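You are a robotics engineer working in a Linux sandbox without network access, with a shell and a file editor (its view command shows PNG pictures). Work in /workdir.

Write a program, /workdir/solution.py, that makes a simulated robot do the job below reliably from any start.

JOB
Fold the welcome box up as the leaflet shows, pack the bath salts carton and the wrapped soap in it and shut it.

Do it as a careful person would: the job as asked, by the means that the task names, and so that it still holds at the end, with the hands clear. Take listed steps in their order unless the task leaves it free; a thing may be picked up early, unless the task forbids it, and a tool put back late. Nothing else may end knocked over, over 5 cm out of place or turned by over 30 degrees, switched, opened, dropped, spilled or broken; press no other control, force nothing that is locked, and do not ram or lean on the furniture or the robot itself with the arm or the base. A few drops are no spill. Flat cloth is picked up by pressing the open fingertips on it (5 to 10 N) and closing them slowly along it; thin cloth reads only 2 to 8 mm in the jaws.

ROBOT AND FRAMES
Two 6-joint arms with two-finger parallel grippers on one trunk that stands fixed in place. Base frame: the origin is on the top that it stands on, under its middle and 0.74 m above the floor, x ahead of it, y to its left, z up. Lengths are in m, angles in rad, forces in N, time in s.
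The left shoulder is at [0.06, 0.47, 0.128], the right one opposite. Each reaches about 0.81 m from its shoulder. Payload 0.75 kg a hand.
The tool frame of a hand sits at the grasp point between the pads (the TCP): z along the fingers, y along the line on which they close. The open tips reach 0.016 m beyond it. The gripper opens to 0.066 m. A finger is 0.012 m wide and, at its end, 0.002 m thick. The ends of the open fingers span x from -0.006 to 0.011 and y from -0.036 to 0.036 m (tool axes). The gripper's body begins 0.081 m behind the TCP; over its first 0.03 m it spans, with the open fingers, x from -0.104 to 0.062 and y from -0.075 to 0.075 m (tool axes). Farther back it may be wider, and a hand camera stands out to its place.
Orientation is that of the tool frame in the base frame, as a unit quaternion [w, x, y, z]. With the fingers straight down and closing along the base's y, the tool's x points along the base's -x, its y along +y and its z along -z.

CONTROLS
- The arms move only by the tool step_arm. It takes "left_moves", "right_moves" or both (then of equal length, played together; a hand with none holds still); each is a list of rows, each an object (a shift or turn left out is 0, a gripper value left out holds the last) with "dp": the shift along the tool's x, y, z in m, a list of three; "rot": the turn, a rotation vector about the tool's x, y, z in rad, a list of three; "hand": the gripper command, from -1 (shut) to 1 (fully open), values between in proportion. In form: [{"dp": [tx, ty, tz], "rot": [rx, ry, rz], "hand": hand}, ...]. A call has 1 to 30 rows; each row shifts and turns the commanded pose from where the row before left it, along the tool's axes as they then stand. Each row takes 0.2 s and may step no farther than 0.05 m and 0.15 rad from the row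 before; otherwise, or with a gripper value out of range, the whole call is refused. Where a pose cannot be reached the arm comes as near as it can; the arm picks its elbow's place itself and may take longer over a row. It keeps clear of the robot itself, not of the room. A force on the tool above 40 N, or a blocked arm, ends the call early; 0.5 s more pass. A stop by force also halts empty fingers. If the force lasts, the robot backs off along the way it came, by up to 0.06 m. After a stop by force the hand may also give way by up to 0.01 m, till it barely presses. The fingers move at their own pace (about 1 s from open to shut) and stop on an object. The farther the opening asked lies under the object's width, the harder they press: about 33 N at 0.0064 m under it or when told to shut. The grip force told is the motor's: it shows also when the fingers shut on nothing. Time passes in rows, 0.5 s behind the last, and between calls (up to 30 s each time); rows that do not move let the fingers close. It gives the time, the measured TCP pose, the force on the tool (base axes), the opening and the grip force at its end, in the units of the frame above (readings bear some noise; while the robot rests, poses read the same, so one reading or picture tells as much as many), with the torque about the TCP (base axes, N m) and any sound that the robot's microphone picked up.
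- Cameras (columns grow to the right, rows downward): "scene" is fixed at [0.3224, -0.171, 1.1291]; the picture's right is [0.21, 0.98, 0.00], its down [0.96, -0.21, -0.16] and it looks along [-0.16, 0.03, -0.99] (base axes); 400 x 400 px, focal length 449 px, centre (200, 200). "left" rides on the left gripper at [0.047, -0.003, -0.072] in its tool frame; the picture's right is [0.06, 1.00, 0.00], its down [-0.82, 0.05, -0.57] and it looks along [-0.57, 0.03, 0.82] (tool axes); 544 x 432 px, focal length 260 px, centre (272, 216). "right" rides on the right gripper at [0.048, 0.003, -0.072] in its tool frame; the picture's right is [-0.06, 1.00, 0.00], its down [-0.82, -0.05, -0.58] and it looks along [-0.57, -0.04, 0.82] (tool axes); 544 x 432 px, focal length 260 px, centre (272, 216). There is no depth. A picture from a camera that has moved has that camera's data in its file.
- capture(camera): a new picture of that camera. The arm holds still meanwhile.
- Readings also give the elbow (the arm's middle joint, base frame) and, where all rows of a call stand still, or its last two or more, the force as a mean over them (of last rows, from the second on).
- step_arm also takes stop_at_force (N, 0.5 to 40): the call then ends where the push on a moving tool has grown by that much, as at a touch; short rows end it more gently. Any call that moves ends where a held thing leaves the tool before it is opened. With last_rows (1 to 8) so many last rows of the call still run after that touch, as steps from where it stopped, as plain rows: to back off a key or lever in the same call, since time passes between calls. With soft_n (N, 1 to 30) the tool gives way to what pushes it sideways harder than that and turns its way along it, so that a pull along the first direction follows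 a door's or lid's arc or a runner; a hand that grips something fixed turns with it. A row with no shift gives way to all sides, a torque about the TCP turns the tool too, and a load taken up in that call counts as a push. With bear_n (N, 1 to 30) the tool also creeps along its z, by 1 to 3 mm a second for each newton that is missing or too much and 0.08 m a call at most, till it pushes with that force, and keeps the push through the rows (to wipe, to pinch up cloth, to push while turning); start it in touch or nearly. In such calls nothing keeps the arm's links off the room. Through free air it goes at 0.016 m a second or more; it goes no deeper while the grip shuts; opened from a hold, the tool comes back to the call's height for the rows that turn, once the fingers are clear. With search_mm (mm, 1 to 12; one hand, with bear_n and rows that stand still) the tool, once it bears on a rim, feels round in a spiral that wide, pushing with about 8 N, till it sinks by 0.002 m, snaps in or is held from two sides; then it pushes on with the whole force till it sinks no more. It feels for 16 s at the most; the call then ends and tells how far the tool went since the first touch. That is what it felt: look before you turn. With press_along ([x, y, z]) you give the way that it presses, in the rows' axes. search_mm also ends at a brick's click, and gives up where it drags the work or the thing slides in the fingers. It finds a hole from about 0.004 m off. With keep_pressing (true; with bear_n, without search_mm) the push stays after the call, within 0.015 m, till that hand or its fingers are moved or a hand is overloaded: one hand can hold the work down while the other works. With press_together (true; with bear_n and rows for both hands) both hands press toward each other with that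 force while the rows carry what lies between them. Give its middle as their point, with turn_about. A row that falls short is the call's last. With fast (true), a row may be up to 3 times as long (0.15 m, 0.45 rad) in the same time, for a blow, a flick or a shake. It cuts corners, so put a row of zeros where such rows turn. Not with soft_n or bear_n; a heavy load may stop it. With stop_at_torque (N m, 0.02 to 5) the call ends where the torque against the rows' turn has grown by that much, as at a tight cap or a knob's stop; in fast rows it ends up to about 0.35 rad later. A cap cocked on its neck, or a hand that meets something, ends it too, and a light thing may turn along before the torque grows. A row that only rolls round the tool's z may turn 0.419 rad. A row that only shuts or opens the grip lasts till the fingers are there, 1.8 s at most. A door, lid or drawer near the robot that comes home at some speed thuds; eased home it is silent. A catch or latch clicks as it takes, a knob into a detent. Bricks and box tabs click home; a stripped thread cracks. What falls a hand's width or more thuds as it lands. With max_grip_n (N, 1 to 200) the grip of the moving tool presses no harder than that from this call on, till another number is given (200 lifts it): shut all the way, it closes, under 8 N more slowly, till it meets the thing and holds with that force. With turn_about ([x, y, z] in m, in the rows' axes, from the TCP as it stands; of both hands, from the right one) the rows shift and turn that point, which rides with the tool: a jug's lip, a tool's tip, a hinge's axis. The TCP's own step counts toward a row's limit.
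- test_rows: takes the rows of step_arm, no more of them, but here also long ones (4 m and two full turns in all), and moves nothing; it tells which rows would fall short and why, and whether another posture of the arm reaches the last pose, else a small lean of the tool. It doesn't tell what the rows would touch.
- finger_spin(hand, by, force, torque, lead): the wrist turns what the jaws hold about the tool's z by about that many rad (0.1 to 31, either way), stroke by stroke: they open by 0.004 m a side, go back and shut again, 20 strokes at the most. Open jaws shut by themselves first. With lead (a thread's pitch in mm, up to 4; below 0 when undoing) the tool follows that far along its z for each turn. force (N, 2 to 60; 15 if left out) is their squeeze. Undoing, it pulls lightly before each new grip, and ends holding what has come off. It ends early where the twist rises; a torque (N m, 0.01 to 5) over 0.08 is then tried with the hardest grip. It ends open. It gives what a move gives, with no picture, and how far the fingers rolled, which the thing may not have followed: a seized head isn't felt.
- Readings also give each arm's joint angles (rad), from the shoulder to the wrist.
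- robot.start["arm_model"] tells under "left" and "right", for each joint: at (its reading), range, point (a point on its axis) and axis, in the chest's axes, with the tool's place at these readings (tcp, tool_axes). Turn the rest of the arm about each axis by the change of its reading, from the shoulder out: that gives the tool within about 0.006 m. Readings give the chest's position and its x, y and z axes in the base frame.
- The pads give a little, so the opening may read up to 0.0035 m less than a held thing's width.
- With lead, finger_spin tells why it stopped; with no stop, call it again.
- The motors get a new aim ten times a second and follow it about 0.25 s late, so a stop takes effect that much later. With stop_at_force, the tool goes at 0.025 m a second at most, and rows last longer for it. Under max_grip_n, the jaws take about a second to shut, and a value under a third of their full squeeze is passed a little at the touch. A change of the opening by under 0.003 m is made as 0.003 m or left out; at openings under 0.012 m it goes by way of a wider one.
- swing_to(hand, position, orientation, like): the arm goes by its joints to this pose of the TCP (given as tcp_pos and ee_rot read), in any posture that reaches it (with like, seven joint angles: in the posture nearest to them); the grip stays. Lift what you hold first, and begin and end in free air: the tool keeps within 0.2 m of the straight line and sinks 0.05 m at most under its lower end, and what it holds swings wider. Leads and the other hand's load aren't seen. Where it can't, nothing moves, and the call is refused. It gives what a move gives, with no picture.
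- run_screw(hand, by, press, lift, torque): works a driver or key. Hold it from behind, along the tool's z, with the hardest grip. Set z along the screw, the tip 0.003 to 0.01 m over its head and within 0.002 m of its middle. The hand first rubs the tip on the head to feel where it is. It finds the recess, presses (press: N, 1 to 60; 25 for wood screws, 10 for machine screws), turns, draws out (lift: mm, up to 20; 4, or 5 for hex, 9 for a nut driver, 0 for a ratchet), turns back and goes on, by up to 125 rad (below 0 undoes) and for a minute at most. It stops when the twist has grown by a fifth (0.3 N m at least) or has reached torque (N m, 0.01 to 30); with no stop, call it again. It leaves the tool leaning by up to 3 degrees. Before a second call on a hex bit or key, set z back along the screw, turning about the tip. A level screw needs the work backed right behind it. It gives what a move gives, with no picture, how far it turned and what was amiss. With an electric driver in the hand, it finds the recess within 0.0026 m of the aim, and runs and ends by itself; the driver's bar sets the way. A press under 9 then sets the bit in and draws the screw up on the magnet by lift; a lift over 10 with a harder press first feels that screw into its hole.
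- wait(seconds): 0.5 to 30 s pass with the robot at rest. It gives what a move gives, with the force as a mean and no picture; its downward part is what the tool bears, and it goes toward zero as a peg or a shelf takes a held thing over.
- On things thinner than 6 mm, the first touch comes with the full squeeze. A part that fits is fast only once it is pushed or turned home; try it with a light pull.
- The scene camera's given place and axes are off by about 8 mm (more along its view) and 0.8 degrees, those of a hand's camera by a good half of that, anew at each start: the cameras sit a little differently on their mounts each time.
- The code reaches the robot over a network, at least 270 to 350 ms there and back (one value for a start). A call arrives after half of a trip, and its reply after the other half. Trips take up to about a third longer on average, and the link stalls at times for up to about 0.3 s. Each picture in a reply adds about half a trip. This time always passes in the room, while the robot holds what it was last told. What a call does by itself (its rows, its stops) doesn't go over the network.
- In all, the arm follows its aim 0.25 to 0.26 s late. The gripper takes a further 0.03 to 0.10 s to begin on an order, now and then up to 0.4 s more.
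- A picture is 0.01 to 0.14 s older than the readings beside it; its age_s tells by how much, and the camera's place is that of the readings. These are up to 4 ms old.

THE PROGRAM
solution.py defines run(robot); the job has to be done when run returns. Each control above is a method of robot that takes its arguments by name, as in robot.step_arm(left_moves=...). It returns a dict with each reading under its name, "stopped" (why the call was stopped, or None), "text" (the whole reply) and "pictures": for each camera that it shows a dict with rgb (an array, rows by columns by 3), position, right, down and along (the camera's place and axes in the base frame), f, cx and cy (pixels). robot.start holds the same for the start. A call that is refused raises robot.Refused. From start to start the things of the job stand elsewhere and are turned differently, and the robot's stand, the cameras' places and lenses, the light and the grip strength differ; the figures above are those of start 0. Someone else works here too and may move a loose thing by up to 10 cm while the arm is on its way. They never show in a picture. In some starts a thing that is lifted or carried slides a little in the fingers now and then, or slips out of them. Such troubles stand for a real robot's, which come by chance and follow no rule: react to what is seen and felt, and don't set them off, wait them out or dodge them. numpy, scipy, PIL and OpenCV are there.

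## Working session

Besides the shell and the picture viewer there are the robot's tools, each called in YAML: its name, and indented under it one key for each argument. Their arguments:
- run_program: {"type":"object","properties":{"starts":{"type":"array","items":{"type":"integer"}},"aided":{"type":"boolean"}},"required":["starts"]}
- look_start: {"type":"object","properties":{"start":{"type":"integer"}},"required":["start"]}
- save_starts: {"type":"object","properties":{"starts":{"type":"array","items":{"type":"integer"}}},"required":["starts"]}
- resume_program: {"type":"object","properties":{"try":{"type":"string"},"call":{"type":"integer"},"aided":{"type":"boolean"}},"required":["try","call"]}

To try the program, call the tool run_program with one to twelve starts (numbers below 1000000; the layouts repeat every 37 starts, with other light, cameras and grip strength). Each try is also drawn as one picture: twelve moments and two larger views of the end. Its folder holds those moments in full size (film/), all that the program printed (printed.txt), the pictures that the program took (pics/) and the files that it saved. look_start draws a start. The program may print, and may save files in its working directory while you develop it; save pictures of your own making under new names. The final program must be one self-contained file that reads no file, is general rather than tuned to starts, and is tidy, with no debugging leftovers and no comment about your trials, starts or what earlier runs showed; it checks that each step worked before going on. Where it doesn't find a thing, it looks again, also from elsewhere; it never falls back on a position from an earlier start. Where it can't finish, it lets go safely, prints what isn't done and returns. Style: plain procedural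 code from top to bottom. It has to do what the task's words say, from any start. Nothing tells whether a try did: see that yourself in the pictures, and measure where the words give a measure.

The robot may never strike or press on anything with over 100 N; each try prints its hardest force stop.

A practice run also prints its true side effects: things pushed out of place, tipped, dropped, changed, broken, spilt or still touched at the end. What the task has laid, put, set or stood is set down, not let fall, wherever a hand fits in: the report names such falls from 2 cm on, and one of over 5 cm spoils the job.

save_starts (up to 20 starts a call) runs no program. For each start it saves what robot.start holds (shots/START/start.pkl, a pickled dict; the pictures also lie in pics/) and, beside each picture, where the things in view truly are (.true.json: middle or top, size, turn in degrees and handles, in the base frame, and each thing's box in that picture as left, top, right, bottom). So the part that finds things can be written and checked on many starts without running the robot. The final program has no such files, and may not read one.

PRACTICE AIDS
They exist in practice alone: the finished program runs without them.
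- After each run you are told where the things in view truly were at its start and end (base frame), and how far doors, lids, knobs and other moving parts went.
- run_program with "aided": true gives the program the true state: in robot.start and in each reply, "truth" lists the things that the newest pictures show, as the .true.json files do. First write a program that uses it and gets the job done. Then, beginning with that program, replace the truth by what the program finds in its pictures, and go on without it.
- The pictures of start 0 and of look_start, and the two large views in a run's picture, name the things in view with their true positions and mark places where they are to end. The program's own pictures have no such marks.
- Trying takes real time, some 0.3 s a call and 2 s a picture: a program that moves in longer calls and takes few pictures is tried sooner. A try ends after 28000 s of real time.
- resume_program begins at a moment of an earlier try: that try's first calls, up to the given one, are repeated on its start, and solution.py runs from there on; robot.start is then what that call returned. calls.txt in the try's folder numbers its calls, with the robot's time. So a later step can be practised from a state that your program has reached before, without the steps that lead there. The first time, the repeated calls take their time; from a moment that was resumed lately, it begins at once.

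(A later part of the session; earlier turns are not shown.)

```bash
cd /workdir && sed -n 1,420p src/steps.py
```

```text
# ---------------------------------------------------------------- handling the card
# A state is a pose of the box, taken from where it now lies, with its fold angles.
# The poses of a way are in the box's frame. Each hand works at the end of the box that is nearer to it.

HEEL = np.array([0.0085, 0, 0.016])
NARROW = 0.002
HERE = np.eye(4)
SIDE_WALL = ("outer", "rim", "inner")
EARS = ("front ear", "back ear")


def side_of(hand):
    return 1 if (hand == "left") == (world["facing"] > 0) else -1


def sided(name, hand):
    return name + ("+" if side_of(hand) > 0 else "-")


def latched(hand):
    return world["tabs"][hand] >= 2


def state(pose=HERE, **angles):
    return pose, dict(world["angles"], **angles)


def sweep(start, end, step=10):
    return np.linspace(start, end, int(abs(end - start) / step) + 2)


def leaning(place, side, lean, azimuth, roll=0, point=TIP):
    """The tool standing on a place and leaning out over one end of the box."""
    out = np.array([side * cos(azimuth), sin(azimuth), 0])
    z = -out * sin(lean) - EZ * cos(lean)
    return tool_pose(place, z, rot(z * np.radians(side * roll)) @ (out * cos(lean) - EZ * sin(lean)), point)


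def plan(hand, options, states, gap, box=None, things=None):
    box = world["box"] if box is None else box
    return best_way(hand, [(cost, box @ np.array(poses), label) for cost, poses, label in options],
                    [box_points(box @ pose, angles) for pose, angles in states], gap,
                    surroundings(hand) if things is None else things)


def watch(hand):
    """Bring the hand to where its camera has the box in view."""
    side = side_of(hand)
    options = [(0.004 * abs(azimuth + 30) + far, [leaning([side * far * cos(azimuth), far * sin(azimuth), 0.13 + far / 2], side, 25, azimuth)], None)
               for azimuth in (-30, -15, 0, 20) for far in (0.17, 0.22, 0.28)]
    _, Q, _ = plan(hand, options, [state()], FULL_GAP, things=surroundings(hand) + [0, 0, 0, 0.02])
    try:
        travel(hand, REST[hand] if Q is None else Q[0])
    except Trouble:
        rest(hand)


def look(worked=()):
    """Measure the box's place and folds; those just worked on may have come to any angle."""
    for hand in HANDS:
        if not arms[hand]["at work"]:
            watch(hand)
    fixed = {sided(name, hand) for hand in HANDS for name in SIDE_WALL + EARS if latched(hand)}
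    world["angles"].update(dict.fromkeys(fixed, 90.0))
    doubts = {name: 100 if name in worked else 15 for name in NAMES[1:] if name not in fixed}
    views, expected = take_views(), world["angles"]
    for attempt in range(4):
        if attempt == 2:
            views, world["angles"] = views[:2] + overview(), expected
            seek_box(views)
        fit_box(views, dict.fromkeys(doubts, 100) if attempt == 3 else doubts)
        if agreement(views) > (0.53, 0.42, 0.5, 0.33)[attempt]:
            return views
    raise Trouble("the box is not in sight")


def approach(hand, options, states, gap):
    """Bring the hand to the start of the best way and see that the box is still there; gives the way's label."""
    _, Q, label = plan(hand, options, states, gap)
    if Q is None:
        raise Trouble("no room for the %s hand" % hand)
    travel(hand, Q[0], gap)
    if not arms[other(hand)]["at work"] and agreement([take_view(other(hand)), take_view("scene")]) < 0.25:
        raise Trouble("the box is no longer where it was")
    arms[hand]["at work"] = True
    return label


def follow(hand, poses, step=0.015):
    move(hand, [world["box"] @ T for T in poses], step)


def work_card(hand, way):
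    """Follow poses, each with its opening, while the card slides between the fingers."""
    for T, gap in way:
        for attempt in range(3):
            try:
                move(hand, [world["box"] @ T], 0.008, None if gap == arms[hand]["gap"] else gap)
                break
            except Trouble as trouble:
                if "left the tool" not in str(trouble) or attempt == 2:
                    raise


def pinches(panel, spots, states):
    """Ways to lead a panel through states, pinched at one of the spots (cost, x, y, heading) on the flat blank."""
    frames = [pose @ panel_frames(angles)[panel] for pose, angles in states]
    middle = 2 * CARD if panel.startswith("outer") else CARD / 2
    options = []
    for cost, x, y, heading in spots:
        z = np.array([cos(heading), sin(heading), 0])
        for flip in (1, -1):
            grasp = tool_pose([x, y, middle], z, flip * np.cross(EZ, z))
            poses = [F @ grasp for F in frames]
            options.append((cost, [drawn_back(poses[0], 0.05), *poses, drawn_back(poses[-1], 0.05)], grasp))
    return options


def pinch(hand, panel, spots, states, gap=0.04):
    arms[hand]["holds"] = panel, approach(hand, pinches(panel, spots, states), states[:1] + states, gap)
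    lead(hand, states[:1])
    set_gap(hand, 0)
    if felt_gap(hand) < 0.0004:
        raise Trouble("the %s hand missed the card" % hand)


def lead(hand, states):
    panel, grasp = arms[hand]["holds"]
    follow(hand, [pose @ panel_frames(angles)[panel] @ grasp for pose, angles in states])
    world["angles"] = dict(states[-1][1])


def let_set(seconds=2):
    """Give an overbent crease time to take its set."""
    act("wait", seconds=seconds)


def let_go(hand):
    """Ease off, open and draw back; a stop on the way is no reason to stay."""
    arm = arms[hand]
    for _ in range(3):
        if not arm["at work"]:
            return
        with suppress(Trouble):
            if arm["push"].any():
                move(hand, [shifted(aim(hand), z=0 if "holds" in arm else 0.004)], 0.002, push=np.zeros(3))
            if arm.pop("holds", None):
                set_gap(hand, max(arm["gap"], 0.032))
            move(hand, [drawn_back(aim(hand), 0.055)], 0.02)
            arm["at work"] = False
    if arm["at work"]:
        raise Trouble("the %s hand cannot get clear" % hand)


def let_go_both():
    for hand in sorted(HANDS, key=lambda hand: arms[hand]["push"].any()):
        let_go(hand)


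def presses(hand, spots, azimuths, leans=(20, 30, 40, 52)):
    """Ways to put the fingertips on flat card."""
    side = side_of(hand)
    return [(0.05 * k, [shifted(T, z=0.05), T], T) for k, (x, y) in enumerate(spots) for azimuth in azimuths for lean in leans
            for roll in (0, 75) for T in [leaning([side * x, y, CARD], side, lean, azimuth, roll, HEEL)]]


def hold_down(hand, states):
    """Pin the box to the table by the side wall that still lies flat."""
    T = approach(hand, presses(hand, [(0.125, 0), (0.165, -0.02)], (0, -25)), states, NARROW)
    press_on(hand, world["box"] @ T, 8)


def hold_wall(hand, leans, states):
    """Pinch a finished side wall and bear down on it."""
    side = side_of(hand)
    pinch(hand, sided("outer", hand), [(0.1 * k, side * (0.113 + lean / 7500), -lean / 1200, 90 + side * (90 - lean))
                                       for k, lean in enumerate(leans)], states, 0.032)
    bear(hand, 7)


# ---------------------------------------------------------------- the front and back walls

def station():
    """Where the box is made up: midway between the arms, with room for the lid behind it."""
    ahead = world["clutter"][abs(world["clutter"][:, 1]) < 0.25, 0].min(initial=1.0)
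    return on_table(0.26 if world["facing"] else np.clip(ahead - 0.17, 0.177, 0.19), 0, world["facing"] - np.pi / 2)


def away_from(goal, distance, turn):
    offset = inv(goal) @ world["box"]
    return np.linalg.norm(offset[:2, 3]) > distance or abs(yaw_of(offset)) > np.radians(turn)


def card_room(poses, angles, lifted=0.003):
    """The card's room to the robot's feet, under which it passes unless lifted, and to the clutter, at poses (x, y, yaw)."""
    points = box_points(HERE, angles)
    points = points[points[:, 2] < 0.06][::3]
    feet, clutter = from_map(world["room"], placed(poses, points)).transpose(2, 0, 1)
    return np.c_[feet[:, points[:, 2] > lifted].min(1), clutter.min(1)]


def front_spots(hand, leans=range(-20, 50, 10)):
    side = side_of(hand)
    return [(0.003 * abs(lean), side * 0.045, -0.093, 90 + side * lean) for lean in leans]


def overhang(box, hand):
    return -inland(apply(box, [side_of(hand) * 0.045, -0.093, 0]))


def rising():
    return [state(front=angle) for angle in (20, 40, 65, 90, 115)]


def edge_place():
    """A hand and a place at the table's edge, to which the blank can slide, where that hand can raise the front wall."""
    best, states = (-np.inf, None, None), rising()
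    for hand in HANDS:
        out = (overhang(world["box"], hand) - 0.036) * np.cos(world["facing"])
        shifts = [(out, y) for y in sorted(np.arange(-0.15, 0.16, 0.015), key=abs)]
        for shift in [(0, 0)] + shifts if abs(out) < 0.014 else shifts:
            box, cost = shifted(world["box"], *shift), 0.3 * any(shift) + 2 * abs(shift[1])
            way_in = card_room(np.linspace(flat_pose(box), [station()[0, 3], *flat_pose(box)[1:]], 12), states[3][1])
            room = min(way_in[:, 0].min() / 0.02, way_in[0, 1] / 0.02, 1)
            if room > 0.2 and room - cost > best[0]:
                ease, _, _ = plan(hand, pinches("front", front_spots(hand, range(-20, 70, 10)), states), states[:1] + states,
                                  FULL_GAP, box, scenery())
                best = max(best, (min(ease, room) - cost, hand, box), key=lambda way: way[0])
    if best[1] is None:
        raise Trouble("no place to take hold of the front wall")
    return best[1:]


def slide(goal):
    """Draw the flat blank along the table under two shut fingertips."""
    shift = (inv(world["box"]) @ goal)[:3, 3] * 1.1
    ways = {}
    for hand in HANDS:
        azimuth = np.degrees(np.arctan2(shift[1], side_of(hand) * shift[0]))
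        ways[hand] = [(cost + 0.005 * abs(off), poses + [shifted(T, *shift), shifted(poses[0], *shift)], T) for off in (0, -35, 35, -70, 70)
                      for cost, poses, T in presses(hand, [(0.04, 0.035), (0.04, 0.15)], (azimuth + off, azimuth + off + 180), [35])[::2]]
    hand = max(HANDS, key=lambda hand: plan(hand, ways[hand], [state()], NARROW, things=scenery())[0])
    rest(other(hand))
    press_on(hand, world["box"] @ approach(hand, ways[hand], [state()], NARROW), 13)
    move(hand, [shifted(aim(hand), *world["box"][:3, :3] @ shift)], 0.012)
    world["box"] = goal


def raise_front():
    """Slide the front wall out over the table's edge; once it is there, pinch it and bend it up."""
    hand, goal = edge_place()
    if clear_way([world["box"], goal]):
        return
    if away_from(goal, 0.001, 1):
        return slide(goal)
    rest(other(hand))
    pinch(hand, "front", front_spots(hand, range(-20, 70, 10)), rising(), FULL_GAP)
    lead(hand, [state(front=angle) for angle in [*sweep(20, 115, 6), *sweep(110, 65, 6)]])


def tipping():
    """The floor tipped up and over the back wall, which stays on the table."""
    return [state(turn_about(PANELS["back"]["pivot"], EX, -np.radians(angle)), back=angle,
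                  front=np.interp(angle, (100, 140), (90, 120)) - angle) for angle in range(0, 141, 5)]


def back_presses(hand):
    return presses(hand, [(0.06, 0.104), (0.06, 0.125)], (0, 15, 30, 45, 60))


def tipping_ease(box, hand):
    """How freely this hand could tip the floor there while the other holds the back wall down."""
    states, things = [state()] + tipping()[::4], scenery()
    ease, Q, _ = plan(hand, pinches("front", front_spots(hand), states), states[:1] + states, 0.035, box, things)
    if Q is None:
        return ease
    things = np.concatenate([things] + [arm_balls(hand, q, 0) for q in Q[2:8]])
    return min(ease, plan(other(hand), back_presses(other(hand)), states[1:7:5], NARROW, box, things)[0])


def route_to(goal):
    """The arc to a place (x, y, yaw) that leaves the box most room, or None where there is too little."""
    straight, angles = np.linspace(flat_pose(world["box"]), goal, 13), state(front=85)[1]
    bulge = sin(np.linspace(0, 180, 13))[:, None]

    def score(bends):
        room = card_room((straight + bulge * bends[:, None]).reshape(-1, 3), angles).reshape(len(bends), -1)
        return -np.exp(-room / 0.005).mean(1) - np.linalg.norm(bends * [1, 1, 0.1], axis=1)

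    route = straight + bulge * search(score, (0, 0, 0), (0.08, 0.08, 0.6), (0.02, 0.02, 0.15), 3)[0]
    room = card_room(route, angles).min(1)
    return [on_table(*pose) for pose in route] if room.min() > min(room[0], 0) - 0.003 else None


def tipping_place():
    """A hand and a place, here or as near as can be, with room to tip the floor over."""
    here = flat_pose(world["box"])
    places = np.r_[[here], flat_pose(station()) + np.mgrid[-0.2:0.2:0.01, -0.2:0.2:0.01, -0.63:0.64:0.07].reshape(3, -1).T]
    room = np.concatenate([card_room(part, state(front=90)[1], 0).min(1) for part in np.array_split(places, 30)])
    merit = 15 * np.minimum(room, 0.016) - np.linalg.norm((places - here) * [1, 1, 0.1], axis=1)
    merit[0] += 1
    merit[(room < 0.002) | (inland(places) < 0)] = -np.inf
    while merit.max() > -np.inf:
        place = places[merit.argmax()]
        for hand in HANDS:
            if tipping_ease(on_table(*place), hand) > (0.5 if merit.argmax() else 0.15) and route_to(place):
                return hand, on_table(*place)
        merit[np.linalg.norm((places - place) * [1, 1, 0.2], axis=1) < (0.02 if merit.argmax() else 0.005)] = -np.inf
    raise Trouble("no room to fold the back wall")


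def carry(goal):
    """Pinch the front wall and slide the box to a place."""
    box, upright, route = world["box"], max(world["angles"]["front"], 85), route_to(flat_pose(goal))
    if not route:
        raise Trouble("no room to move the box")
    if clear_way(route):
        return
    states = [state()] + [state(inv(box) @ pose, front=upright) for pose in route] + [state(inv(box) @ goal)]
    some = states[::2]
    hand = max(HANDS, key=lambda hand: plan(hand, pinches("front", front_spots(hand), some), some[:1] + some, 0.035, things=scenery())[0])
    rest(other(hand))
    pinch(hand, "front", front_spots(hand), some, 0.035)
    lead(hand, states)
    world["box"] = goal


def fold_back():
    """Crease the back wall by tipping the floor over it, at a place with room for that."""
    hand, goal = tipping_place()
    if away_from(goal, 0.001, 1):
        return carry(goal)
    if clear_way([goal]):
        return
    holder, states = other(hand), tipping()
    rest(holder)
    pinch(hand, "front", front_spots(hand), [state()] + states[::4], 0.035)
    lead(hand, [state(front=angle) for angle in sweep(world["angles"]["front"], 90, 6)])
    panel, grasp = arms[hand]["holds"]
    swept = [arm_balls(hand, inverse(hand, world["box"] @ pose @ panel_frames(angles)[panel] @ grasp), 0) for pose, angles in states[:21:4]]
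    _, Q, T = plan(holder, back_presses(holder), states[:21:20], NARROW, things=np.concatenate([surroundings(holder)] + swept))
    if Q is None:
        raise Trouble("no room to hold the back wall down")
    travel(holder, Q[0], NARROW)
    arms[holder]["at work"] = True
    press_on(holder, world["box"] @ T, 8)
    lead(hand, states[:21])
    push_down(hand, 5)
    move(holder, [drawn_back(aim(holder), 0.05)], push=np.zeros(3))
    let_go(holder)
    rest(holder)
    lead(hand, states[21:])
    let_set()
    lead(hand, states[:12:-1])
    push_down(hand, 0)
    lead(hand, states[12::-1])
    world["angles"].update(back=62, lid=5)
    lead(hand, [state(front=angle) for angle in [*sweep(90, 120, 6), *sweep(114, 62, 6)]])


def pushing(panel, spot, side, angles, first, last, face=-1):
    """The way of shut fingertips that push a panel round its crease, leaning first one way and then another."""
    way = []
    for angle, attitude in zip(angles, np.linspace(first, last, len(angles))):
        F = panel_frames(state(**{panel: angle})[1])[panel]
        T = leaning(apply(F, [side * spot[0], spot[1], CARD * (face > 0)]), side, *attitude)
        way.append(shifted(T, *face * F[:3, 2] * (abs(F[:3, 2] @ T[:3, :2]) @ [0.0085, 0.003])))
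    return way


def push_over(hand, panel, spot, bend, attitudes, farther=()):
    """Push a panel well past square, and farther until it resists, so that it springs back to about square."""
    side, now = side_of(hand), world["angles"][panel]
    angles, options = sweep(now - 22, bend, 8), []
    for k, (first, last) in enumerate(attitudes):
        way = pushing(panel, spot, side, angles, first, last)
        back = [T for T, angle in zip(way, angles) if angle > 64][::-1]
        options.append((0.02 * k, [drawn_back(way[0], 0.05)] + way, (way, back, last)))
    way, back, last = approach(hand, options, [state(**{panel: max(angle, now)}) for angle in [now, *angles]], NARROW)
    follow(hand, way, 0.025)
    free = felt_force(hand)[2]
    for T in pushing(panel, spot, side, farther, last, last):
        if felt_force(hand)[2] - free < 9:
            follow(hand, [T])
    let_set(3)
    follow(hand, back, 0.025)
    world["angles"][panel] = 88
    let_go(hand)


def square_front(hand):
    hold_down(other(hand), [state(), state(front=150)])
    push_over(hand, "front", (0.035, -0.102), 144,
              [(first, last) for first in ((45, -50), (45, -30), (36, -60)) for last in ((30, -10), (22, -10))], range(146, 165, 2))
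    world["angles"].update({sided("front ear", each): -9 for each in HANDS})


def straighten_front(hand):
    states = [state(front=angle) for angle in sweep(world["angles"]["front"], 88, 6)]
    hold_down(other(hand), states)
    pinch(hand, "front", front_spots(hand), states, 0.035)
    lead(hand, states)


def fold_front_ear(hand):
    side, ear = side_of(hand), sided("front ear", hand)
    wall, now = world["angles"]["front"], world["angles"][ear]
    over = [state(front=np.interp(angle, (now, now + 35), (wall, 82)), **{ear: angle}) for angle in sweep(now, 150)]
    back = [state(front=np.interp(angle, (88, 150), (88.5, 82)), **{ear: angle}) for angle in sweep(140, 88)]
    hold_down(other(hand), [state()])
    pinch(hand, ear, [(0.01 * abs(lean), side * 0.12, -0.083, 90 + side * lean) for lean in range(-10, 30, 10)], over + back, 0.035)
    lead(hand, over)
    let_set()
    lead(hand, back)
    let_go(hand)


def fold_back_ear(hand):
```

```bash
cd /workdir && sed -n 420,790p src/steps.py; cat src/main.py
```

```text
def fold_back_ear(hand):
    hold_down(other(hand), [state()])
    push_over(hand, sided("back ear", hand), (0.123, 0.076), 150,
              [(first, last) for first in ((45, 0), (45, -15), (36, 30), (32, 12)) for last in ((45, -20), (45, -45), (26, -35))])


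# ---------------------------------------------------------------- the side walls

# The inner fingertip's way under the flat side wall (or astride a half-folded one), over the ears and down inside:
# distance from the box's middle (mm), height (mm), lean (degrees), opening (mm).
# It rises at the end, which lifts the tabs over the floor.
FROM_FLAT = [(235, 50, 45, 2), (215, 14, 45, 2), (168, 12, 45, 2), (160, 32, 45, 2), (146, 53, 45, 2), (126, 70, 42, 2),
             (105, 82, 38, 2), (90, 92, 33, 28), (80, 100, 27, 55), (66, 96, 22, 55), (53, 87, 18, 55), (44, 73, 15, 58)]
FROM_HALF = [(117, 109, 35, 62), (88, 68, 35, 62), (70, 68, 30, 58), (55, 66, 24, 56)]
INSIDE = [(41, 58, 13, 58), (40, 45, 12, 53), (44, 31, 8, 46), (56, 20, 2, 33), (67, 16, -3, 23), (73, 17, -3, 16),
          (78, 20, -2, 10), (81, 22, 0, 4.5)]


def side_pose(side, tilt, out, height, lean=0, gap=0, y=-13):
    place = np.array([side * (out + cos(lean) * gap / 2), y, height - sin(lean) * gap / 2]) / 1000
    return tool_pose(place, [-side * sin(lean), tilt, -cos(lean)], EY)


def rolls(hand):
    """The box rolled onto its other end, so that a fingertip can slip under this hand's side wall."""
    side = side_of(hand)
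    return [turn_about(np.array([-side * 0.0857, 0, 0]), -side * EY, np.radians(angle)) for angle in (0, 5, 10, 15)]


def hold_back_wall(hand):
    """Stand the back wall up by its ear and bear down on that."""
    side, ear, angles = side_of(hand), sided("back ear", hand), world["angles"]
    up = [state(back=angle, **{ear: np.interp(angle, (angles["back"], 92), (angles[ear], 90))}) for angle in sweep(angles["back"], 94.5, 6)]
    pinch(hand, ear, [(0.01 * abs(lean - 40), side * 0.115, 0.085, -90 - side * lean) for lean in range(30, 50, 5)],
          up + [(pose, up[-1][1]) for pose in rolls(other(hand))], 0.035)
    lead(hand, up)
    bear(hand, 7)


def lean_lid_back(hand):
    """Bend the lid back, so that its wings are out of the side walls' way."""
    now, options = world["angles"]["lid"], []
    angles = sweep(now + 14, -36)
    for k, attitude in enumerate((lean, azimuth) for lean in (40, 30, 52) for azimuth in (-45, -60, -30)):
        way = pushing("lid", (0.03, 0.205), side_of(hand), angles, attitude, attitude, 1)
        options.append((0.03 * k, [drawn_back(way[0], 0.05)] + way, way))
    way = approach(hand, options, [state(lid=min(angle, now)) for angle in [now, *angles]], NARROW)
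    follow(hand, way)
    let_set()
    follow(hand, way[:1:-1])
    world["angles"]["lid"] = -16
    let_go(hand)


def press_tabs_home(hand):
    """Press on the rim of a side wall that stays shut but has not clicked."""
    T = side_pose(side_of(hand), 0.2, 83.3, 59, y=0)
    approach(hand, [(0, [drawn_back(T, 0.04), T], None)], [state()], 0)
    press_on(hand, world["box"] @ T, 24)
    world["tabs"][hand] += 1


def fold_side(hand):
    """Stand a side wall up, roll it in over the ears and lock its tabs in the floor."""
    side, holder = side_of(hand), other(hand)
    world["locking"] = hand
    if latched(holder):
        hold_wall(holder, (11, 20), [state(pose) for pose in rolls(hand)])
    else:
        hold_back_wall(holder)
    if world["angles"]["lid"] + world["angles"]["back"] > 83:
        lean_lid_back(hand)
    flat = world["angles"][sided("outer", hand)] < 25
    rows, options = (FROM_FLAT if flat else FROM_HALF) + INSIDE, []
    for k, (tilt, roll) in enumerate(((0.2, 0), (-0.1, 1.2), (-0.2, 1.3))):
        way = [(side_pose(side, np.interp(lean, (18, 33), (0.2, tilt)), out, height, lean, gap)
                @ turn_about(TIP, side * EZ, np.interp(out, (117, 165), (0, roll))), gap / 1000) for out, height, lean, gap in rows]
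        options.append((0.05 * k, [T for T, _ in way], way))
    if flat:
        lead(holder, [state(pose) for pose in rolls(hand)])
    way = approach(hand, options, [state()], rows[0][3] / 1000)
    if flat:
        follow(hand, [T for T, _ in way[1:3]])
        lead(holder, [state(pose) for pose in rolls(hand)[::-1]])
    work_card(hand, way[3 if flat else 1:-len(INSIDE)])
    if not latched(holder):
        push_down(holder, 0)  # a back wall that leans in would be in the rim's way
        lead(holder, [state(back=91.5)])
    work_card(hand, way[-len(INSIDE):])
    if felt_gap(hand) > 0.009:
        set_gap(hand, 0.04)
        raise Trouble("the side wall did not close")
    world["angles"].update({sided(name, hand): 90.0 for name in SIDE_WALL})
    follow(hand, [side_pose(side, 0.2, 83.3, 8)], 0.002)
    move(hand, [true_pose(hand)])
    set_gap(hand, 0.04)
    move(hand, [drawn_back(aim(hand), 0.02)])
    let_go(hand)


# ---------------------------------------------------------------- the carton and the soap

SEATS = {SALTS: (-0.03, 0.004), SOAP: (0.032, 0.004)}
OVER_WALL = 0.078


def packed(name, slack=0.0):
    """Whether an item lies in the box, clear of where the wings and the tuck flap go."""
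    if name not in world["items"]:
        return False
    corners = apply(inv(world["box"]) @ world["items"][name], block_corners(item_block(name)))
    return (abs(corners[:, :2] - [0, 0.005]) - slack < [0.07, 0.055]).all()


def find_item(name):
    if not any(note_item(views, name) for views in look_round()):
        raise Trouble("the %s is not in sight" % name)


def routes_to(name, goals):
    """Free routes (cost, poses) for an item to any of the goals (cost, pose), the lower the better."""
    start, routes = world["items"][name], []
    things = np.r_[scenery(), item_balls(name), balls(box_points(world["box"], world["angles"]))]
    enough = min(0.01, block_distance(start, item_block(name), things) - 0.004)
    for cost, goal in goals:
        for end in (goal, goal @ frame(rz(np.pi))):
            for low in (0.032, OVER_WALL):
                ways = [(0, [shifted(end, z=low)])]
                for far in (0.18, 0.26):
                    beside = shifted(end, y=np.sign(start[1, 3] - end[1, 3]) * far)
                    ways.append((far / 3, [shifted(beside, z=low), shifted(beside, z=OVER_WALL), shifted(end, z=OVER_WALL)]))
                for extra, stops in ways:
                    way = lines([shifted(start, z=low)] + stops, 0.025)
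                    if all(block_distance(pose, item_block(name), things) > enough for pose in way):
                        routes.append((cost + extra + 3 * low + 0.002 * len(way), [start, *way, end]))
    return routes


def carries(name, routes):
    """Ways to take an item by its long sides and carry it along one of the routes."""
    options = []
    for cost, route in routes:
        poses = np.array([shifted(route[0], z=0.07), route[0], *route[1:-2:2], *route[-2:], shifted(route[-1], z=OVER_WALL)])
        for lean in (0, -10, 10, -20, 20):
            for flip in (1, -1):
                grasp = tool_pose([0, 0, 0.005 - ITEMS[name][2] / 2], [sin(lean), 0, -cos(lean)], flip * EX)
                options.append((cost + 0.004 * abs(lean), poses @ grasp, (grasp, route)))
    return options


def gripping(hand):
    return link["reply"][hand + "_grasp_force"] > 4


def put(name, goals):
    """Pick an item up, carry it low, and set it down at one of the goals."""
    start, size = world["items"][name], ITEMS[name]
    options, card = carries(name, routes_to(name, goals)), box_points(world["box"], world["angles"])
    for hand in HANDS:
        rest(hand)
    ways = {hand: best_way(hand, options, [card], size[1], surroundings(hand, name)) for hand in HANDS}
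    hand = max(HANDS, key=lambda hand: ways[hand][0])
    _, Q, label = ways[hand]
    if Q is None:
        raise Trouble("no way to pick up the %s" % name)
    grasp, route = label
    travel(hand, Q[0])
    seen, fit = find_block([take_view(hand), take_view("scene")], name, size, start, 0.03)
    if fit < 0.3 or abs(yaw_of(inv(start) @ seen)) > 0.25:
        del world["items"][name]
        raise Trouble("the %s is no longer where it was" % name)
    world["items"].pop(name)
    arms[hand]["at work"] = True
    move(hand, [shifted(seen, z=0.04) @ grasp, seen @ grasp])
    set_gap(hand, size[1] - 0.005)
    if not gripping(hand) or felt_gap(hand) > size[1] + 0.004:
        set_gap(hand, FULL_GAP)
        raise Trouble("the %s hand missed the %s" % (hand, name))
    try:
        move(hand, [pose @ grasp for pose in route[1:-1] + [shifted(route[-1], z=0.01)]], 0.026)
    except Trouble:
        if gripping(hand):
            reached = np.argmin([np.linalg.norm(pose @ grasp - aim(hand)) for pose in route])
            move(hand, [pose @ grasp for pose in route[reached::-1]])
            set_gap(hand, FULL_GAP)
        raise
    move(hand, [route[-1] @ grasp], 0.003)
    set_gap(hand, size[1] + 0.006)
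    move(hand, [shifted(route[-1], z=0.025) @ grasp])
    world["items"][name] = shifted(on_table(*flat_pose(route[-1])), z=size[2] / 2)


def clear_way(poses):
    """Set aside an item that lies where the card goes along these poses or on to the station; tells if there was one."""
    if latched("left") and latched("right"):
        return False
    blank = box_points(HERE, dict(world["angles"], front=0))[::3] * [1.15, 1, 0]
    swept = balls(np.concatenate([apply(pose, blank) for pose in lines(poses + [station()], 0.03)]))
    for name, pose in world["items"].items():
        if block_distance(pose, item_block(name), swept) < 0.012:
            places = plane(pose[:2, 3], 0.36, 0.03).reshape(-1, 3) + EZ * ITEMS[name][2] / 2
            things = np.r_[scenery(), item_balls(name), swept[::2]]
            reach = cdist(places[:, :2], [SHOULDER[hand][:2] for hand in HANDS]).min(1)
            free = ((cdist(places, things[:, :3]) - things[:, 3]).min(1) > 0.075) & (inland(places) > 0.08) & (abs(reach - 0.33) < 0.12)
            places = sorted(places[free & (abs(places[:, 1]) < 0.42)], key=lambda place: np.linalg.norm(place - pose[:3, 3]))
            put(name, [(np.linalg.norm(place - pose[:3, 3]), frame(pose[:3, :3], place)) for place in places[:12:3]])
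            return True
    return False


def pack(name):
    """Lay an item at its own end of the box, or at the other end if that is the free one."""
    x, y = SEATS[name]
    seats = [world["box"] @ frame(ry(-np.sign(at) * 0.08) @ rz(np.pi / 2), (at, y, CARD + ITEMS[name][2] / 2 + 0.002)) for at in (x, -x)]
    put(name, [(0, max(seats, key=lambda seat: min(block_distance(seat, item_block(name), item_balls(name)), 0.008)))])


# ---------------------------------------------------------------- the lid

def fold_wing(hand):
    side, wing, angles = side_of(hand), sided("wing", hand), world["angles"]
    over = [state(lid=np.interp(angle, (20, 90), (angles["lid"], -8)), tuck=angles["tuck"] - 35 * (angle > 115), **{wing: angle})
            for angle in sweep(angles[wing], 135)]
    back = [state(lid=-8, **{wing: angle}) for angle in sweep(125, 80)]
    hold_wall(other(hand), (30, 20), [state()])
    pinch(hand, wing, [(0.01 * abs(lean - 30), side * 0.11, 0.192, -90 - side * lean) for lean in range(10, 50, 10)], over + back[2:])
    lead(hand, over)
    let_set()
    lead(hand, back)
    let_go(hand)


def fold_tuck(hand):
    side, angles = side_of(hand), world["angles"]
    over = [state(tuck=angle, lid=np.interp(angle, (60, 123), (angles["lid"], -29))) for angle in sweep(angles["tuck"], 123)]
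    back = [state(tuck=angle, lid=np.interp(angle, (75, 123), (-3, -29))) for angle in sweep(115, 75)]
    hold_wall(other(hand), (30, 20), [state()])
    pinch(hand, "tuck", [(0.01 * abs(lean - 40), side * 0.015, 0.257, -90 - side * lean) for lean in range(30, 55, 5)], over + back)
    lead(hand, over)
    let_set()
    lead(hand, back)
    let_go(hand)


def squeeze_wing(hand):
    """Squeeze a wing flat onto the lid from the side, so that it stays turned in past square."""
    side, wing, options = side_of(hand), sided("wing", hand), []
    lid = panel_frames(world["angles"])["lid"]
    for lean in (15, 25, 35):
        for flip in (1, -1):
            way = []
            for angle in sweep(world["angles"][wing] - 12, 169, 14):
                behind = np.interp(angle, (100, 150), (0.014, 0))
                gap = 0.032 * sin(angle) + CARD + behind
                place = [side * (0.0775 + 0.032 * cos(angle)), 0.174, gap / 2 - behind]
                way.append((lid @ tool_pose(place, [-side * cos(lean), -sin(lean), 0], flip * EY), gap))
            options.append((0.01 * abs(lean - 25), [drawn_back(way[0][0], 0.04)] + [T for T, _ in way], way))
    hold_wall(other(hand), (30, 20), [state()])
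    way = approach(hand, options, [state()], 0.05)
    work_card(hand, way)
    let_set()
    work_card(hand, way[-2:0:-1])
    world["angles"][wing] = 99
    let_go(hand)


def closing(side, flip, tilt):
    """The open hand's way that brings the lid over, turns the tuck flap in behind the front wall and presses both home."""
    def astride(behind, before):
        z = np.cross(unit(behind - before), EX) * cos(tilt) - side * EX * sin(tilt)
        return tool_pose((behind + before) / 2, z, flip * EX), np.linalg.norm(behind - before)

    def spot(panel, y, lid, tuck):
        return apply(panel_frames(state(lid=lid, tuck=tuck)[1])[panel], [0, y, 0])

    tuck = world["angles"]["tuck"]
    over = [(lid, tuck) for lid in sweep(min(world["angles"]["lid"] - 4, 45), 52, 14)]
    tucking = [(52, tuck), (52, 90), (55, 112), (62, 114), (67, 112), (71, 104)]
    home = [(74, 98), (80, 95), (85, 92), (88, 90), (90, 90), (91.5, 90)]
    way = [astride(tip, tip - FULL_GAP * np.array([0, cos(8), -sin(8)])) for tip in [spot("lid", 0.2086, *each) for each in over]]
    way += [astride(spot("lid", 0.1926, *each), spot("tuck", 0.2526, *each)) for each in tucking]
    way += [astride(tip, tip - 0.05 * EY) for tip in [spot("lid", 0.1976, *each) for each in home]]
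    return way, [state(lid=lid, tuck=tuck) for lid, tuck in over[:1] + over + tucking + home]


def shut_lid(hand):
    side, holder, options = side_of(hand), other(hand), []
    rims = [(0.01 * abs(lean - 45), [drawn_back(T, 0.05), T], T) for lean in (38, 45, 52) for flip in (1, -1)
            for T in [tool_pose([-side * 0.084, -0.01, 0.0585], [side * sin(lean), 0, -cos(lean)], flip * EY)]]
    press_on(holder, world["box"] @ approach(holder, rims, [state()], 0), 7)
    for flip in (1, -1):
        for tilt in (8, 16, 24):
            way, states = closing(side, flip, tilt)
            options.append((0.005 * tilt, [drawn_back(way[0][0], 0.06)] + [T for T, _ in way], way))
    work_card(hand, approach(hand, options, states, FULL_GAP))
    let_set()
    world["angles"].update(dict.fromkeys(("lid", "tuck", "wing+", "wing-"), 90.0))
    let_go(hand)


# ---------------------------------------------------------------- the job

def next_step(tries):
    """The first thing that is not yet as the leaflet shows it: its name, what it changes, its step and argument."""
    angles = world["angles"]

    def short(fold, good, enough):
        return angles[fold] < (good if tries[fold] < 2 else enough)

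    def in_turn(name):
        return HANDS[tries[name] % 2]

    if angles["front"] < 30:
        return "front wall up", ["front"], raise_front
    if angles["back"] < 40:
        return "back wall up", ["front", "back"], fold_back
    if away_from(station(), *((0.008, 3) if world.get("cramped") else (0.025, 8))) and angles["lid"] < 30:
        return "box between the arms", [], carry, station()
    if short("front", 82, 60) and max(angles["front ear+"], angles["front ear-"]) < 30:
        return "front", ["front"], square_front, in_turn("front")
    for hand in HANDS:
        for ear, step in zip(EARS, (fold_front_ear, fold_back_ear)):
            if short(sided(ear, hand), 78, 65):
                return sided(ear, hand), [sided(ear, hand)], step, hand
    if abs(angles["front"] - 88) > 3 and not any(map(latched, HANDS)) and tries["front square"] < 2 + tries[sided("side wall", "left")]:
        return "front square", ["front"], straighten_front, in_turn("front square")
    for hand in HANDS:
        folds = [sided(name, hand) for name in SIDE_WALL]
        if not latched(hand):
            return sided("side wall", hand), folds, press_tabs_home if sum(map(angles.get, folds)) > 255 else fold_side, hand
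    if angles["lid"] + angles["back"] > 176:
        return None
    for name in ITEMS:
        if name not in world["items"]:
            return name + " found", [], find_item, name
        if not packed(name, 0.006 * (tries[name + " packed"] - 1)):
            return name + " packed", [name], pack, name
    for hand in HANDS:
        if angles[sided("wing", hand)] < 55:
            return sided("wing crease", hand), [sided("wing", hand), "lid"], fold_wing, hand
    if short("tuck", 55, 40):
        return "tuck", ["tuck", "lid"], fold_tuck, in_turn("tuck")
    for hand in HANDS:
        if short(sided("wing", hand), 89, 84) or not tries[sided("wing", hand)]:
            return sided("wing", hand), [sided("wing", hand), "lid"], squeeze_wing, hand
    return "lid shut", ["lid"], shut_lid, in_turn("lid shut")


def do_job(tries):
    while step := next_step(tries):
        name, changed, action, *arguments = step
        tries[name] += 1
        if tries[name] > 7:
            raise Trouble(name)
        aboard = {item: inv(world["box"]) @ pose for item, pose in world["items"].items()
                  if tries[item + " packed"] and packed(item, 0.03) and item not in changed}
        try:
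            world["cramped"] = False
            action(*arguments)
        except Trouble as trouble:
            print("%s: %s" % (name, trouble))
            world["cramped"] = "no room" in str(trouble)
        let_go_both()
        views = look(changed)
        for item in list(world["items"]):
            if item in aboard:
                world["items"][item] = world["box"] @ aboard[item]
            if not note_item(views, item, 0.55 if item in aboard else 0.28) and item in changed:
                del world["items"][item]


def run(robot):
    try:
        raise_arms(robot)
        get_ready()
        do_job(Counter())
        print("The box is folded, packed and shut.")
    except Trouble as trouble:
        print("Not done: %s." % trouble)
        with suppress(Trouble):
            let_go_both()
```

```bash
cd /workdir && cat src/setup.py src/track.py; cat exp/dev4.py; cat mk.sh fin.sh sm.sh lg.sh
```

```text
# ---------------------------------------------------------------- getting ready

BOTTLE = np.array([0.02, 0.02, 0.036])


def raise_arms(robot):
    link.update(robot=robot, reply=robot.start)
    for hand in HANDS:
        take_up_pose(hand)
        tool = shifted(read_pose(robot.start, hand), *SHOULDER[hand])
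        arms[hand]["lens"] = inv(tool) @ camera_pose(robot.start["pictures"][hand])
    for hand in HANDS:
        move(hand, [shifted(aim(hand), z=max(0.36 - aim(hand)[2, 3], 0))], 0.035)
        swing(hand, REST[hand])


def overview():
    for hand in HANDS:
        rest(hand)
    return take_views()


def look_round():
    """Views from the resting poses, and then with the arms turned to either side."""
    for turn in (0, 0.5, -0.5):
        for hand in HANDS:
            travel(hand, raised(REST[hand], 0.15 * abs(turn)) + np.sign(SHOULDER[hand][1]) * turn * np.eye(6)[0])
        yield take_views()


def map_room():
    """Note how far each place on the table is from the robot's feet, and from the clutter."""
    places = TABLE[..., :2].reshape(-1, 2)
    rooms = [(cdist(places, low[:, :2]) - low[:, 3]).min(1) for things in (FIXTURES, world["clutter"]) for low in [things[things[:, 2] < 0.06]]]
    world["room"] = np.stack(rooms, 1).reshape(*TABLE.shape[:2], 2).astype(np.float32)


def note_clutter(views):
    """Find the leaflet and the shampoo bottle, which are to stay where they are."""
    face = leaflet_points(np.linspace(-1, 1, 21), np.linspace(0, 1, 12))
    foot = leaflet_points((-1, 1), np.linspace(0, 2, 12)) * [1, 1, 0]
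    world["clutter"] = balls(apply(find_leaflet(views, world["facing"]), np.r_[face, foot]), 0.008)
    soap, _ = find_block(views, SOAP, ITEMS[SOAP], frame(p=(*MIDDLE, ITEMS[SOAP][2] / 2)), 0.45)
    bottle, fit = find_block(views, SOAP, BOTTLE, frame(p=(*MIDDLE, BOTTLE[2] / 2)), 0.45, soap[:3, 3])
    if fit > 0.25:
        world["clutter"] = np.r_[world["clutter"], balls(apply(bottle, [(0, 0, -0.01), (0, 0, 0.025)]), 0.022)]
    map_room()


def note_item(views, name, enough=0.28):
    """See whether an item is still where it was, else where it is now; tells whether it is in sight."""
    size, known = ITEMS[name], world["items"].get(name)
    near, reach = ((*MIDDLE, 0), 0.45) if known is None else (flat_pose(known), 0.14)
    seen, fit = find_block(views, name, size, shifted(on_table(*near), z=size[2] / 2), reach)
    if fit > enough and (known is None or np.linalg.norm((seen - known)[:3] @ [0.03, 0, 0, 1]) > 0.016):
        world["items"][name] = seen
    return fit > enough


def survey(views):
    """Find the blank, calibrate both arms on it, and find what else is on the table."""
    world["box"], fit = find_blank(views, (*MIDDLE, 0), (0.3, 0.4, np.pi))
    if fit < 0.2:
        raise Trouble("the flat box is not in sight")
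    world["facing"] = 0.0 if world["box"][0, 1] > 0 else np.pi
    note_clutter(views)
    near, views = flat_pose(world["box"]), []
    for hand in HANDS:
        rest(other(hand))
        for q in viewpoints(hand, 8):
            travel(hand, q)
            views.append(take_view(hand))
    views = overview() + views
    calibrate(views, [fit_outline(view, find_blank([view], near, (0.08, 0.08, 0.2))[0]) for view in views])
    if (calibrate(views, [fit_outline(view, world["box"]) for view in views]) > 5).sum() > 3:
        raise Trouble("the views of the flat box do not agree")
    world["edge"] = find_table_edge(views, world["facing"])
    world["table"] = sorted([world["edge"], world["edge"] + 2 * np.cos(world["facing"])])
    note_clutter(views[:3])
    for name in ITEMS:
        note_item(views[:3], name)


def get_ready():
    for views in look_round():
        try:
            return survey(views)
        except Trouble as trouble:
            print("looking round: %s" % trouble)
            set_calibration(np.zeros((7, 6)))
    raise Trouble("the flat box could not be made out")


# ---------------------------------------------------------------- following the box as it is folded

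def make_sheet():
    """Which panel lies at each millimetre of the flat blank."""
    sheet = np.full((600, 600), -1, np.int16)
    for k, panel in enumerate(PANELS.values()):
        cv2.fillPoly(sheet, [np.round(panel["outline"] * 1000 + 300).astype(np.int32)], k)
    return sheet


SHEET = make_sheet()
MARKS = {key: values[::2] for key, values in EDGES.items()}


def in_sight(eye, points, frames):
    """Which points no panel hides."""
    ends = (points - frames[:, None, :3, 3]) @ frames[:, :3, :3]
    rays = (eye - frames[:, None, :3, 3]) @ frames[:, :3, :3] - ends
    part = (CARD / 2 - ends[..., 2]) / (rays[..., 2] + 1e-12)
    x, y = ((1000 * (ends[..., k] + part * rays[..., k]) + 300.5).clip(0, 599).astype(int) for k in (0, 1))
    return ~((SHEET[y, x] == np.arange(len(frames))[:, None]) & (part > 0.001) & (part < 1)).any(0)


def edge_map(view, width):
    """For each pixel: the direction and strength of the edge there, whether it shows wood, and whether it counts."""
    if ("edges", width) not in view:
        gx, gy = slopes(np.log(blur(view["rgb"], 0.8) + 20))
        power = (gx * gx + gy * gy).mean(2)
        field = np.dstack([(gx * gx - gy * gy).mean(2), 2 * (gx * gy).mean(2)]) / (blur(power, 2) + 0.02 ** 2)[..., None]
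        sigma = np.hypot(0.7, width * view["f"] / np.linalg.norm(view["T"][:3, 3] - world["box"][:3, 3]))
        field = blur(field * view["clear"][..., None], sigma) * np.hypot(1, sigma) / 2
        field /= np.maximum(np.linalg.norm(field, axis=2, keepdims=True), 1)
        wood = cv2.erode(colours(view)["wood"].astype(np.float32), np.ones((3, 3)))
        view["edges", width] = np.dstack([field, blur(wood, sigma), view["clear"]]).astype(np.float32)
    return view["edges", width]


def evidence(views, box, angles, width):
    """For each mark on the box's edges: how much the views show of it, and how much they should."""
    frames = box @ np.array(list(panel_frames(angles).values()))
    own = frames[MARKS["panel"], :3]
    points = np.einsum("nij,nj->ni", own[..., :3], MARKS["place"]) + own[..., 3]
    along = np.einsum("nij,nj->ni", own[..., :3], MARKS["along"])
    within = points + 0.006 * np.cross(own[..., 2], along)
    shown, due = 0, 0
    for view in views:
        pixels, ahead, inner = project(view, np.array([points, points + 0.001 * along, within]))
        (a, b, _, clear), (_, _, wood, _) = sample(edge_map(view, width), np.array([pixels, inner])).transpose(0, 2, 1)
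        u, v = (ahead - pixels).T
        length = np.hypot(u, v) + 1e-9
        weight = np.minimum(length, 0.8) * clear * in_sight(view["T"][:3, 3], points, frames) * (1 - 0.6 * MARKS["creased"])
        shown = shown + weight * (a * (v * v - u * u) - 2 * b * u * v) / length ** 2 - 0.4 * wood
        due = due + weight
    return shown, due


def agreement(views, width=0.0007):
    shown, due = evidence(views, world["box"], world["angles"], width)
    return shown.sum() / (due.sum() + 10)


def fit_box(views, doubts):
    """Fit the box's place and its folds to the views; `doubts` tells by how many degrees each fold may be off."""
    box, guess = world["box"], np.array([0, 0, 0] + [world["angles"][name] for name in doubts])
    spread = np.array([0.012, 0.012, 0.09] + list(doubts.values()))
    grain = np.array([0.0015, 0.0015, 0.011] + [1.2 if name in ("back", "lid") else 2.5 for name in doubts])
    moves = [(step, doubt / size) for step, doubt, size in zip(np.diag(grain), spread, grain)]
    moves += [(grain * ([0, way, 1] + [0] * len(doubts)), 4) for way in (1, -1)]
    linked = [({"back": 2, "lid": -2.8}, 6), ({"lid": 2, "tuck": -4}, 6)]
    linked += [({"outer" + side: 2, "rim" + side: 2.2, "inner" + side: 1.6}, doubts.get("outer" + side, 0) / 4) for side in "+-"]
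    moves = [(np.array([0, 0, 0] + [steps.get(name, 0) for name in doubts]), reach) for steps, reach in linked if reach > 10] + moves
    moves += [(np.array([0, 0, 0] + [steps.get(name, 0) for name in doubts]), reach) for steps, reach in linked[:2]]

    def state(values):
        return box @ on_table(*values[:3]), dict(world["angles"], **dict(zip(doubts, values[3:])))

    def score(values, width):
        if not (-45 < values.min() and values.max() < 140):
            return -np.inf
        shown, due = evidence(views, *state(values), width)
        return (shown - 0.15 * due).sum() - np.log1p((2 * (values - guess) / spread) ** 2).sum()

    values = guess
    for width, stride, most in ((0.003, 2, 30), (0.0015, 1, 60), (0.0007, 0.5, 3), (0.0007, 0.2, 2)):
        for step, reach in moves:
            count = min(round(reach / stride), most)
            values = max((values + k * stride * step for k in range(-count, count + 1)), key=lambda v: score(v, width))
    world["box"], world["angles"] = state(values)


def seek_box(views):
    """Find the box, folded as it was, farther from where it was."""
    points = box_points(np.eye(4), world["angles"])[::9]

    def score(poses):
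        places = apply(world["box"], placed(poses, points))
        free = (inland(places) > 0) & (from_map(world["room"], places)[..., 1] > 0)
        return ((share(views[-1:], "anything", places) - 2 * share(views[-1:], "wood", places)) * free).mean(1)

    def edge_score(poses):
        return [evidence(views, world["box"] @ on_table(*pose), world["angles"], 0.003)[0].sum() for pose in poses]

    found = [search(score, (0, 0, turn), (0.15, 0.15, 0), (0.015, 0.015, 1), 2)[0] for turn in np.arange(-0.9, 0.91, 0.06)]
    found = [search(edge_score, pose, (0.021, 0.021, 0), (0.007, 0.007, 1), 1) for pose in found]
    world["box"] = world["box"] @ on_table(*max(found, key=lambda pair: pair[1])[0])


# ================= dev harness
import builtins,pickle,time,traceback,sys
np.set_printoptions(precision=3,suppress=True,linewidth=200,legacy='1.25')
LOG=[];D={'n':0,'truth':{},'pics':0}
def log(*a):
    with open('log.txt','a') as f: builtins.print(D['n'],*a,file=f)
TN={'front':'front wall','back':'back wall','lid':'lid','tuck':'tuck flap'}
for s_,n_ in (('+','right'),('-','left')):
    TN.update({'front ear'+s_:n_+' front ear','back ear'+s_:n_+' back ear','wing'+s_:n_+' lid wing','outer'+s_:n_+' outer wall','rim'+s_:n_+' wall top','inner'+s_:n_+' inner wall'})
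def note(r):
    for t in r.get('truth',[]) or []: D['truth'][t['name'].replace('welcome box ','')]=dict(t,n=D['n'])
def snapshot(): return pickle.loads(pickle.dumps({'world':world,'arms':arms,'mounts':mounts,'bases':bases}))
class Proxy:
    def __init__(s,robot): s.r=robot;s.Refused=robot.Refused;s.start=robot.start;note(robot.start)
    def __getattr__(s,name):
        def call(**kw):
            try: r=getattr(s.r,name)(**kw)
            except s.Refused as e: D['n']+=1;log('REFUSED',name,str(e)[:100]);raise
            D['n']+=1
            if name=='capture':
                note(r);cam=kw['camera'];pic=r['pictures'][cam];D['pics']+=1
                LOG.append({'kind':'pic','tag':D.get('tag',''),'n':D['n'],'cam':cam,'pic':dict(pic,rgb=cv2.imencode('.jpg',pic['rgb'],[1,96,cv2.IMWRITE_JPEG_SAMPLING_FACTOR,cv2.IMWRITE_JPEG_SAMPLING_FACTOR_444])[1].ravel()),'truth':r.get('truth'),'r':{k:v for k,v in link['reply'].items() if k not in('pictures','truth')},**snapshot()})
            else:
                extra=[l for l in r['text'].split('\n') if not l.startswith(('left_','right_','chest','time','left joints','right joints','stops so far'))]
                if extra: log('  !',[e[:90] for e in extra])
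                for h in HANDS:
                    if (h+'_moves' in kw or kw.get('hand')==h) and np.linalg.norm(np.array(r[h+'_contact_force'])+arms[h]['push'])>14: log('  FORCE',h,r[h+'_contact_force'])
                LOG.append({'kind':'move','n':D['n'],'name':name,'r':{k:v for k,v in r.items() if k not in('pictures','truth','text')},'aim':{h:arms[h].get('aim') for h in HANDS}})
            return r
        return call
def where(): return ' '.join(f.name for f in traceback.extract_tb(sys.exc_info()[2]))+' '+repr(sys.exc_info()[1])
SH=lambda k:k.replace('front ear','fe').replace('back ear','be').replace('outer','o').replace('inner','i').replace('rim','r').replace('wing','w').replace('front','F').replace('back','B').replace('lid','L').replace('tuck','T')
def true_box():
    b=D['truth'].get('welcome box');return None if b is None else on_table(*b['centre'][:2],np.radians(b['yaw']))
def report(views,worked=()):
    B=true_box();a=world['angles'];s='  look %.2f (%.0f,%.0f,%.0f)'%(agreement(views),*world['box'][:2,3]*1000,np.degrees(yaw_of(world['box'])))
    if B is not None and 'OFF' in D:
        E=inv(D['OFF']@B)@world['box'];s+=' err(%.0f,%.0f,%.0f)'%(*E[:2,3]*1000,np.degrees(yaw_of(E)))
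    for k in NAMES[1:]:
        t=D['truth'].get(TN[k]);fresh=t is not None and t['n']>=D['n']-3
        if k in worked or abs(a[k]-D.get('last',{}).get(k,0))>4 or fresh and abs(t['now']-a[k])>4: s+=' %s=%.0f'%(SH(k),a[k])+('/%.0f'%t['now'] if fresh else '')
    D['last']=dict(a);log(s)
STOP=lambda s,tries:tries[s[0]]>=(7 if "up" in s[0] else 3)
STATE=None
def instrument():
    global look,next_step,print,get_ready
    _look=look;_next=next_step;_ready=get_ready
    def look(worked=(),*a,**k):
        v=_look(worked,*a,**k);report(v,worked);return v
    def next_step(tries):
        LOG.append({'kind':'step','n':D['n'],'tries':dict(tries),'wood':dict(wood_tones),'OFF':D.get('OFF'),**snapshot()})
        s=_next(tries);D['tag']=s[0] if s else 'end';LOG[-1]['tag']=D['tag']
        log('#%d'%(sum(l['kind']=='step' for l in LOG)-1),D['tag'],*[x for x in (s or [])[3:] if isinstance(x,str)],'t=%.0f cpu=%.0f p%d'%(link['reply']['time'],time.process_time(),D['pics']))
        if s and (STOP(s,tries)): raise KeyboardInterrupt
        return s
    def print(*a): builtins.print(*a);log('  PRINT',*a,where()[:-len(repr(sys.exc_info()[1]))] if sys.exc_info()[0] else '')
    def get_ready():
        _ready();B=true_box()
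        if B is not None: D['OFF']=world['box']@inv(B)
        log('ready',flat_pose(world['box']),'edge %.3f'%world['edge'],{k[0]:flat_pose(v) for k,v in world['items'].items()})
def run(robot):
    open('log.txt','w').close();robot=Proxy(robot);instrument()
    try:
        if STATE:
            import base64,zlib
            S=pickle.loads(zlib.decompress(base64.b64decode(STATE)));link.update(robot=robot,reply=robot.start);D['n']=S['n']
            if S['OFF'] is not None: D['OFF']=S['OFF']
            world.update(S['world']);mounts.update(S['mounts']);bases.update(S['bases']);wood_tones.update(S['wood'])
            for h in HANDS: arms[h].update(S['arms'][h])
            act('wait',seconds=0.5)
            main(Counter(S['tries']))
        else:
            raise_arms(robot);get_ready();main(Counter())
    except KeyboardInterrupt: log('stopped')
    except Exception: log(traceback.format_exc()[-700:])
    finally: pickle.dump(LOG,open('log.pkl','wb'))
def main(tries): do_job(tries)
#!/bin/bash
cat src/kin.py src/model.py src/motion.py src/vision.py src/track.py src/setup.py src/steps.py exp/dev4.py "$@" > solution.py
#!/bin/bash
cat src/kin.py src/model.py src/motion.py src/vision.py src/track.py src/setup.py src/steps.py src/main.py > solution.py
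#!/bin/bash
# sm.sh RUN : one line of steps per start + troubles
for d in runs/$1*; do echo "== ${d:5} $(grep -o '#[0-9]* [a-z +-]* t=' $d/log.txt | sed -E 's/#[0-9]* //;s/ t=//;s/ (left|right)$//;s/front wall up/RF/;s/back wall up/FB/;s/box between the arms/C/;s/front square/FS/;s/front ear/fe/;s/back ear/be/;s/side wall/S/;s/bath salts carton (p|f).*/\1B/;s/wrapped soap (p|f).*/\1W/;s/wing crease/w/;s/wing/q/;s/lid shut/L/' | tr '\n' ' ') $(grep -o 't=[0-9]*' $d/log.txt | tail -1)"; grep -E "PRINT|Error|Trouble|REFUSED|  ! |stopped$" $d/log.txt | grep -vE "held thing left the tool; the c|click, click" | cut -c1-150 | head -${2:-8}; done
#!/bin/bash
# lg.sh RUNPREFIX [lines]
r=${1:-$(ls runs | tail -1 | cut -c1-3)}; for d in runs/$r*; do echo "== $d"; cut -c1-220 $d/log.txt | tail -${2:-80}; done
```

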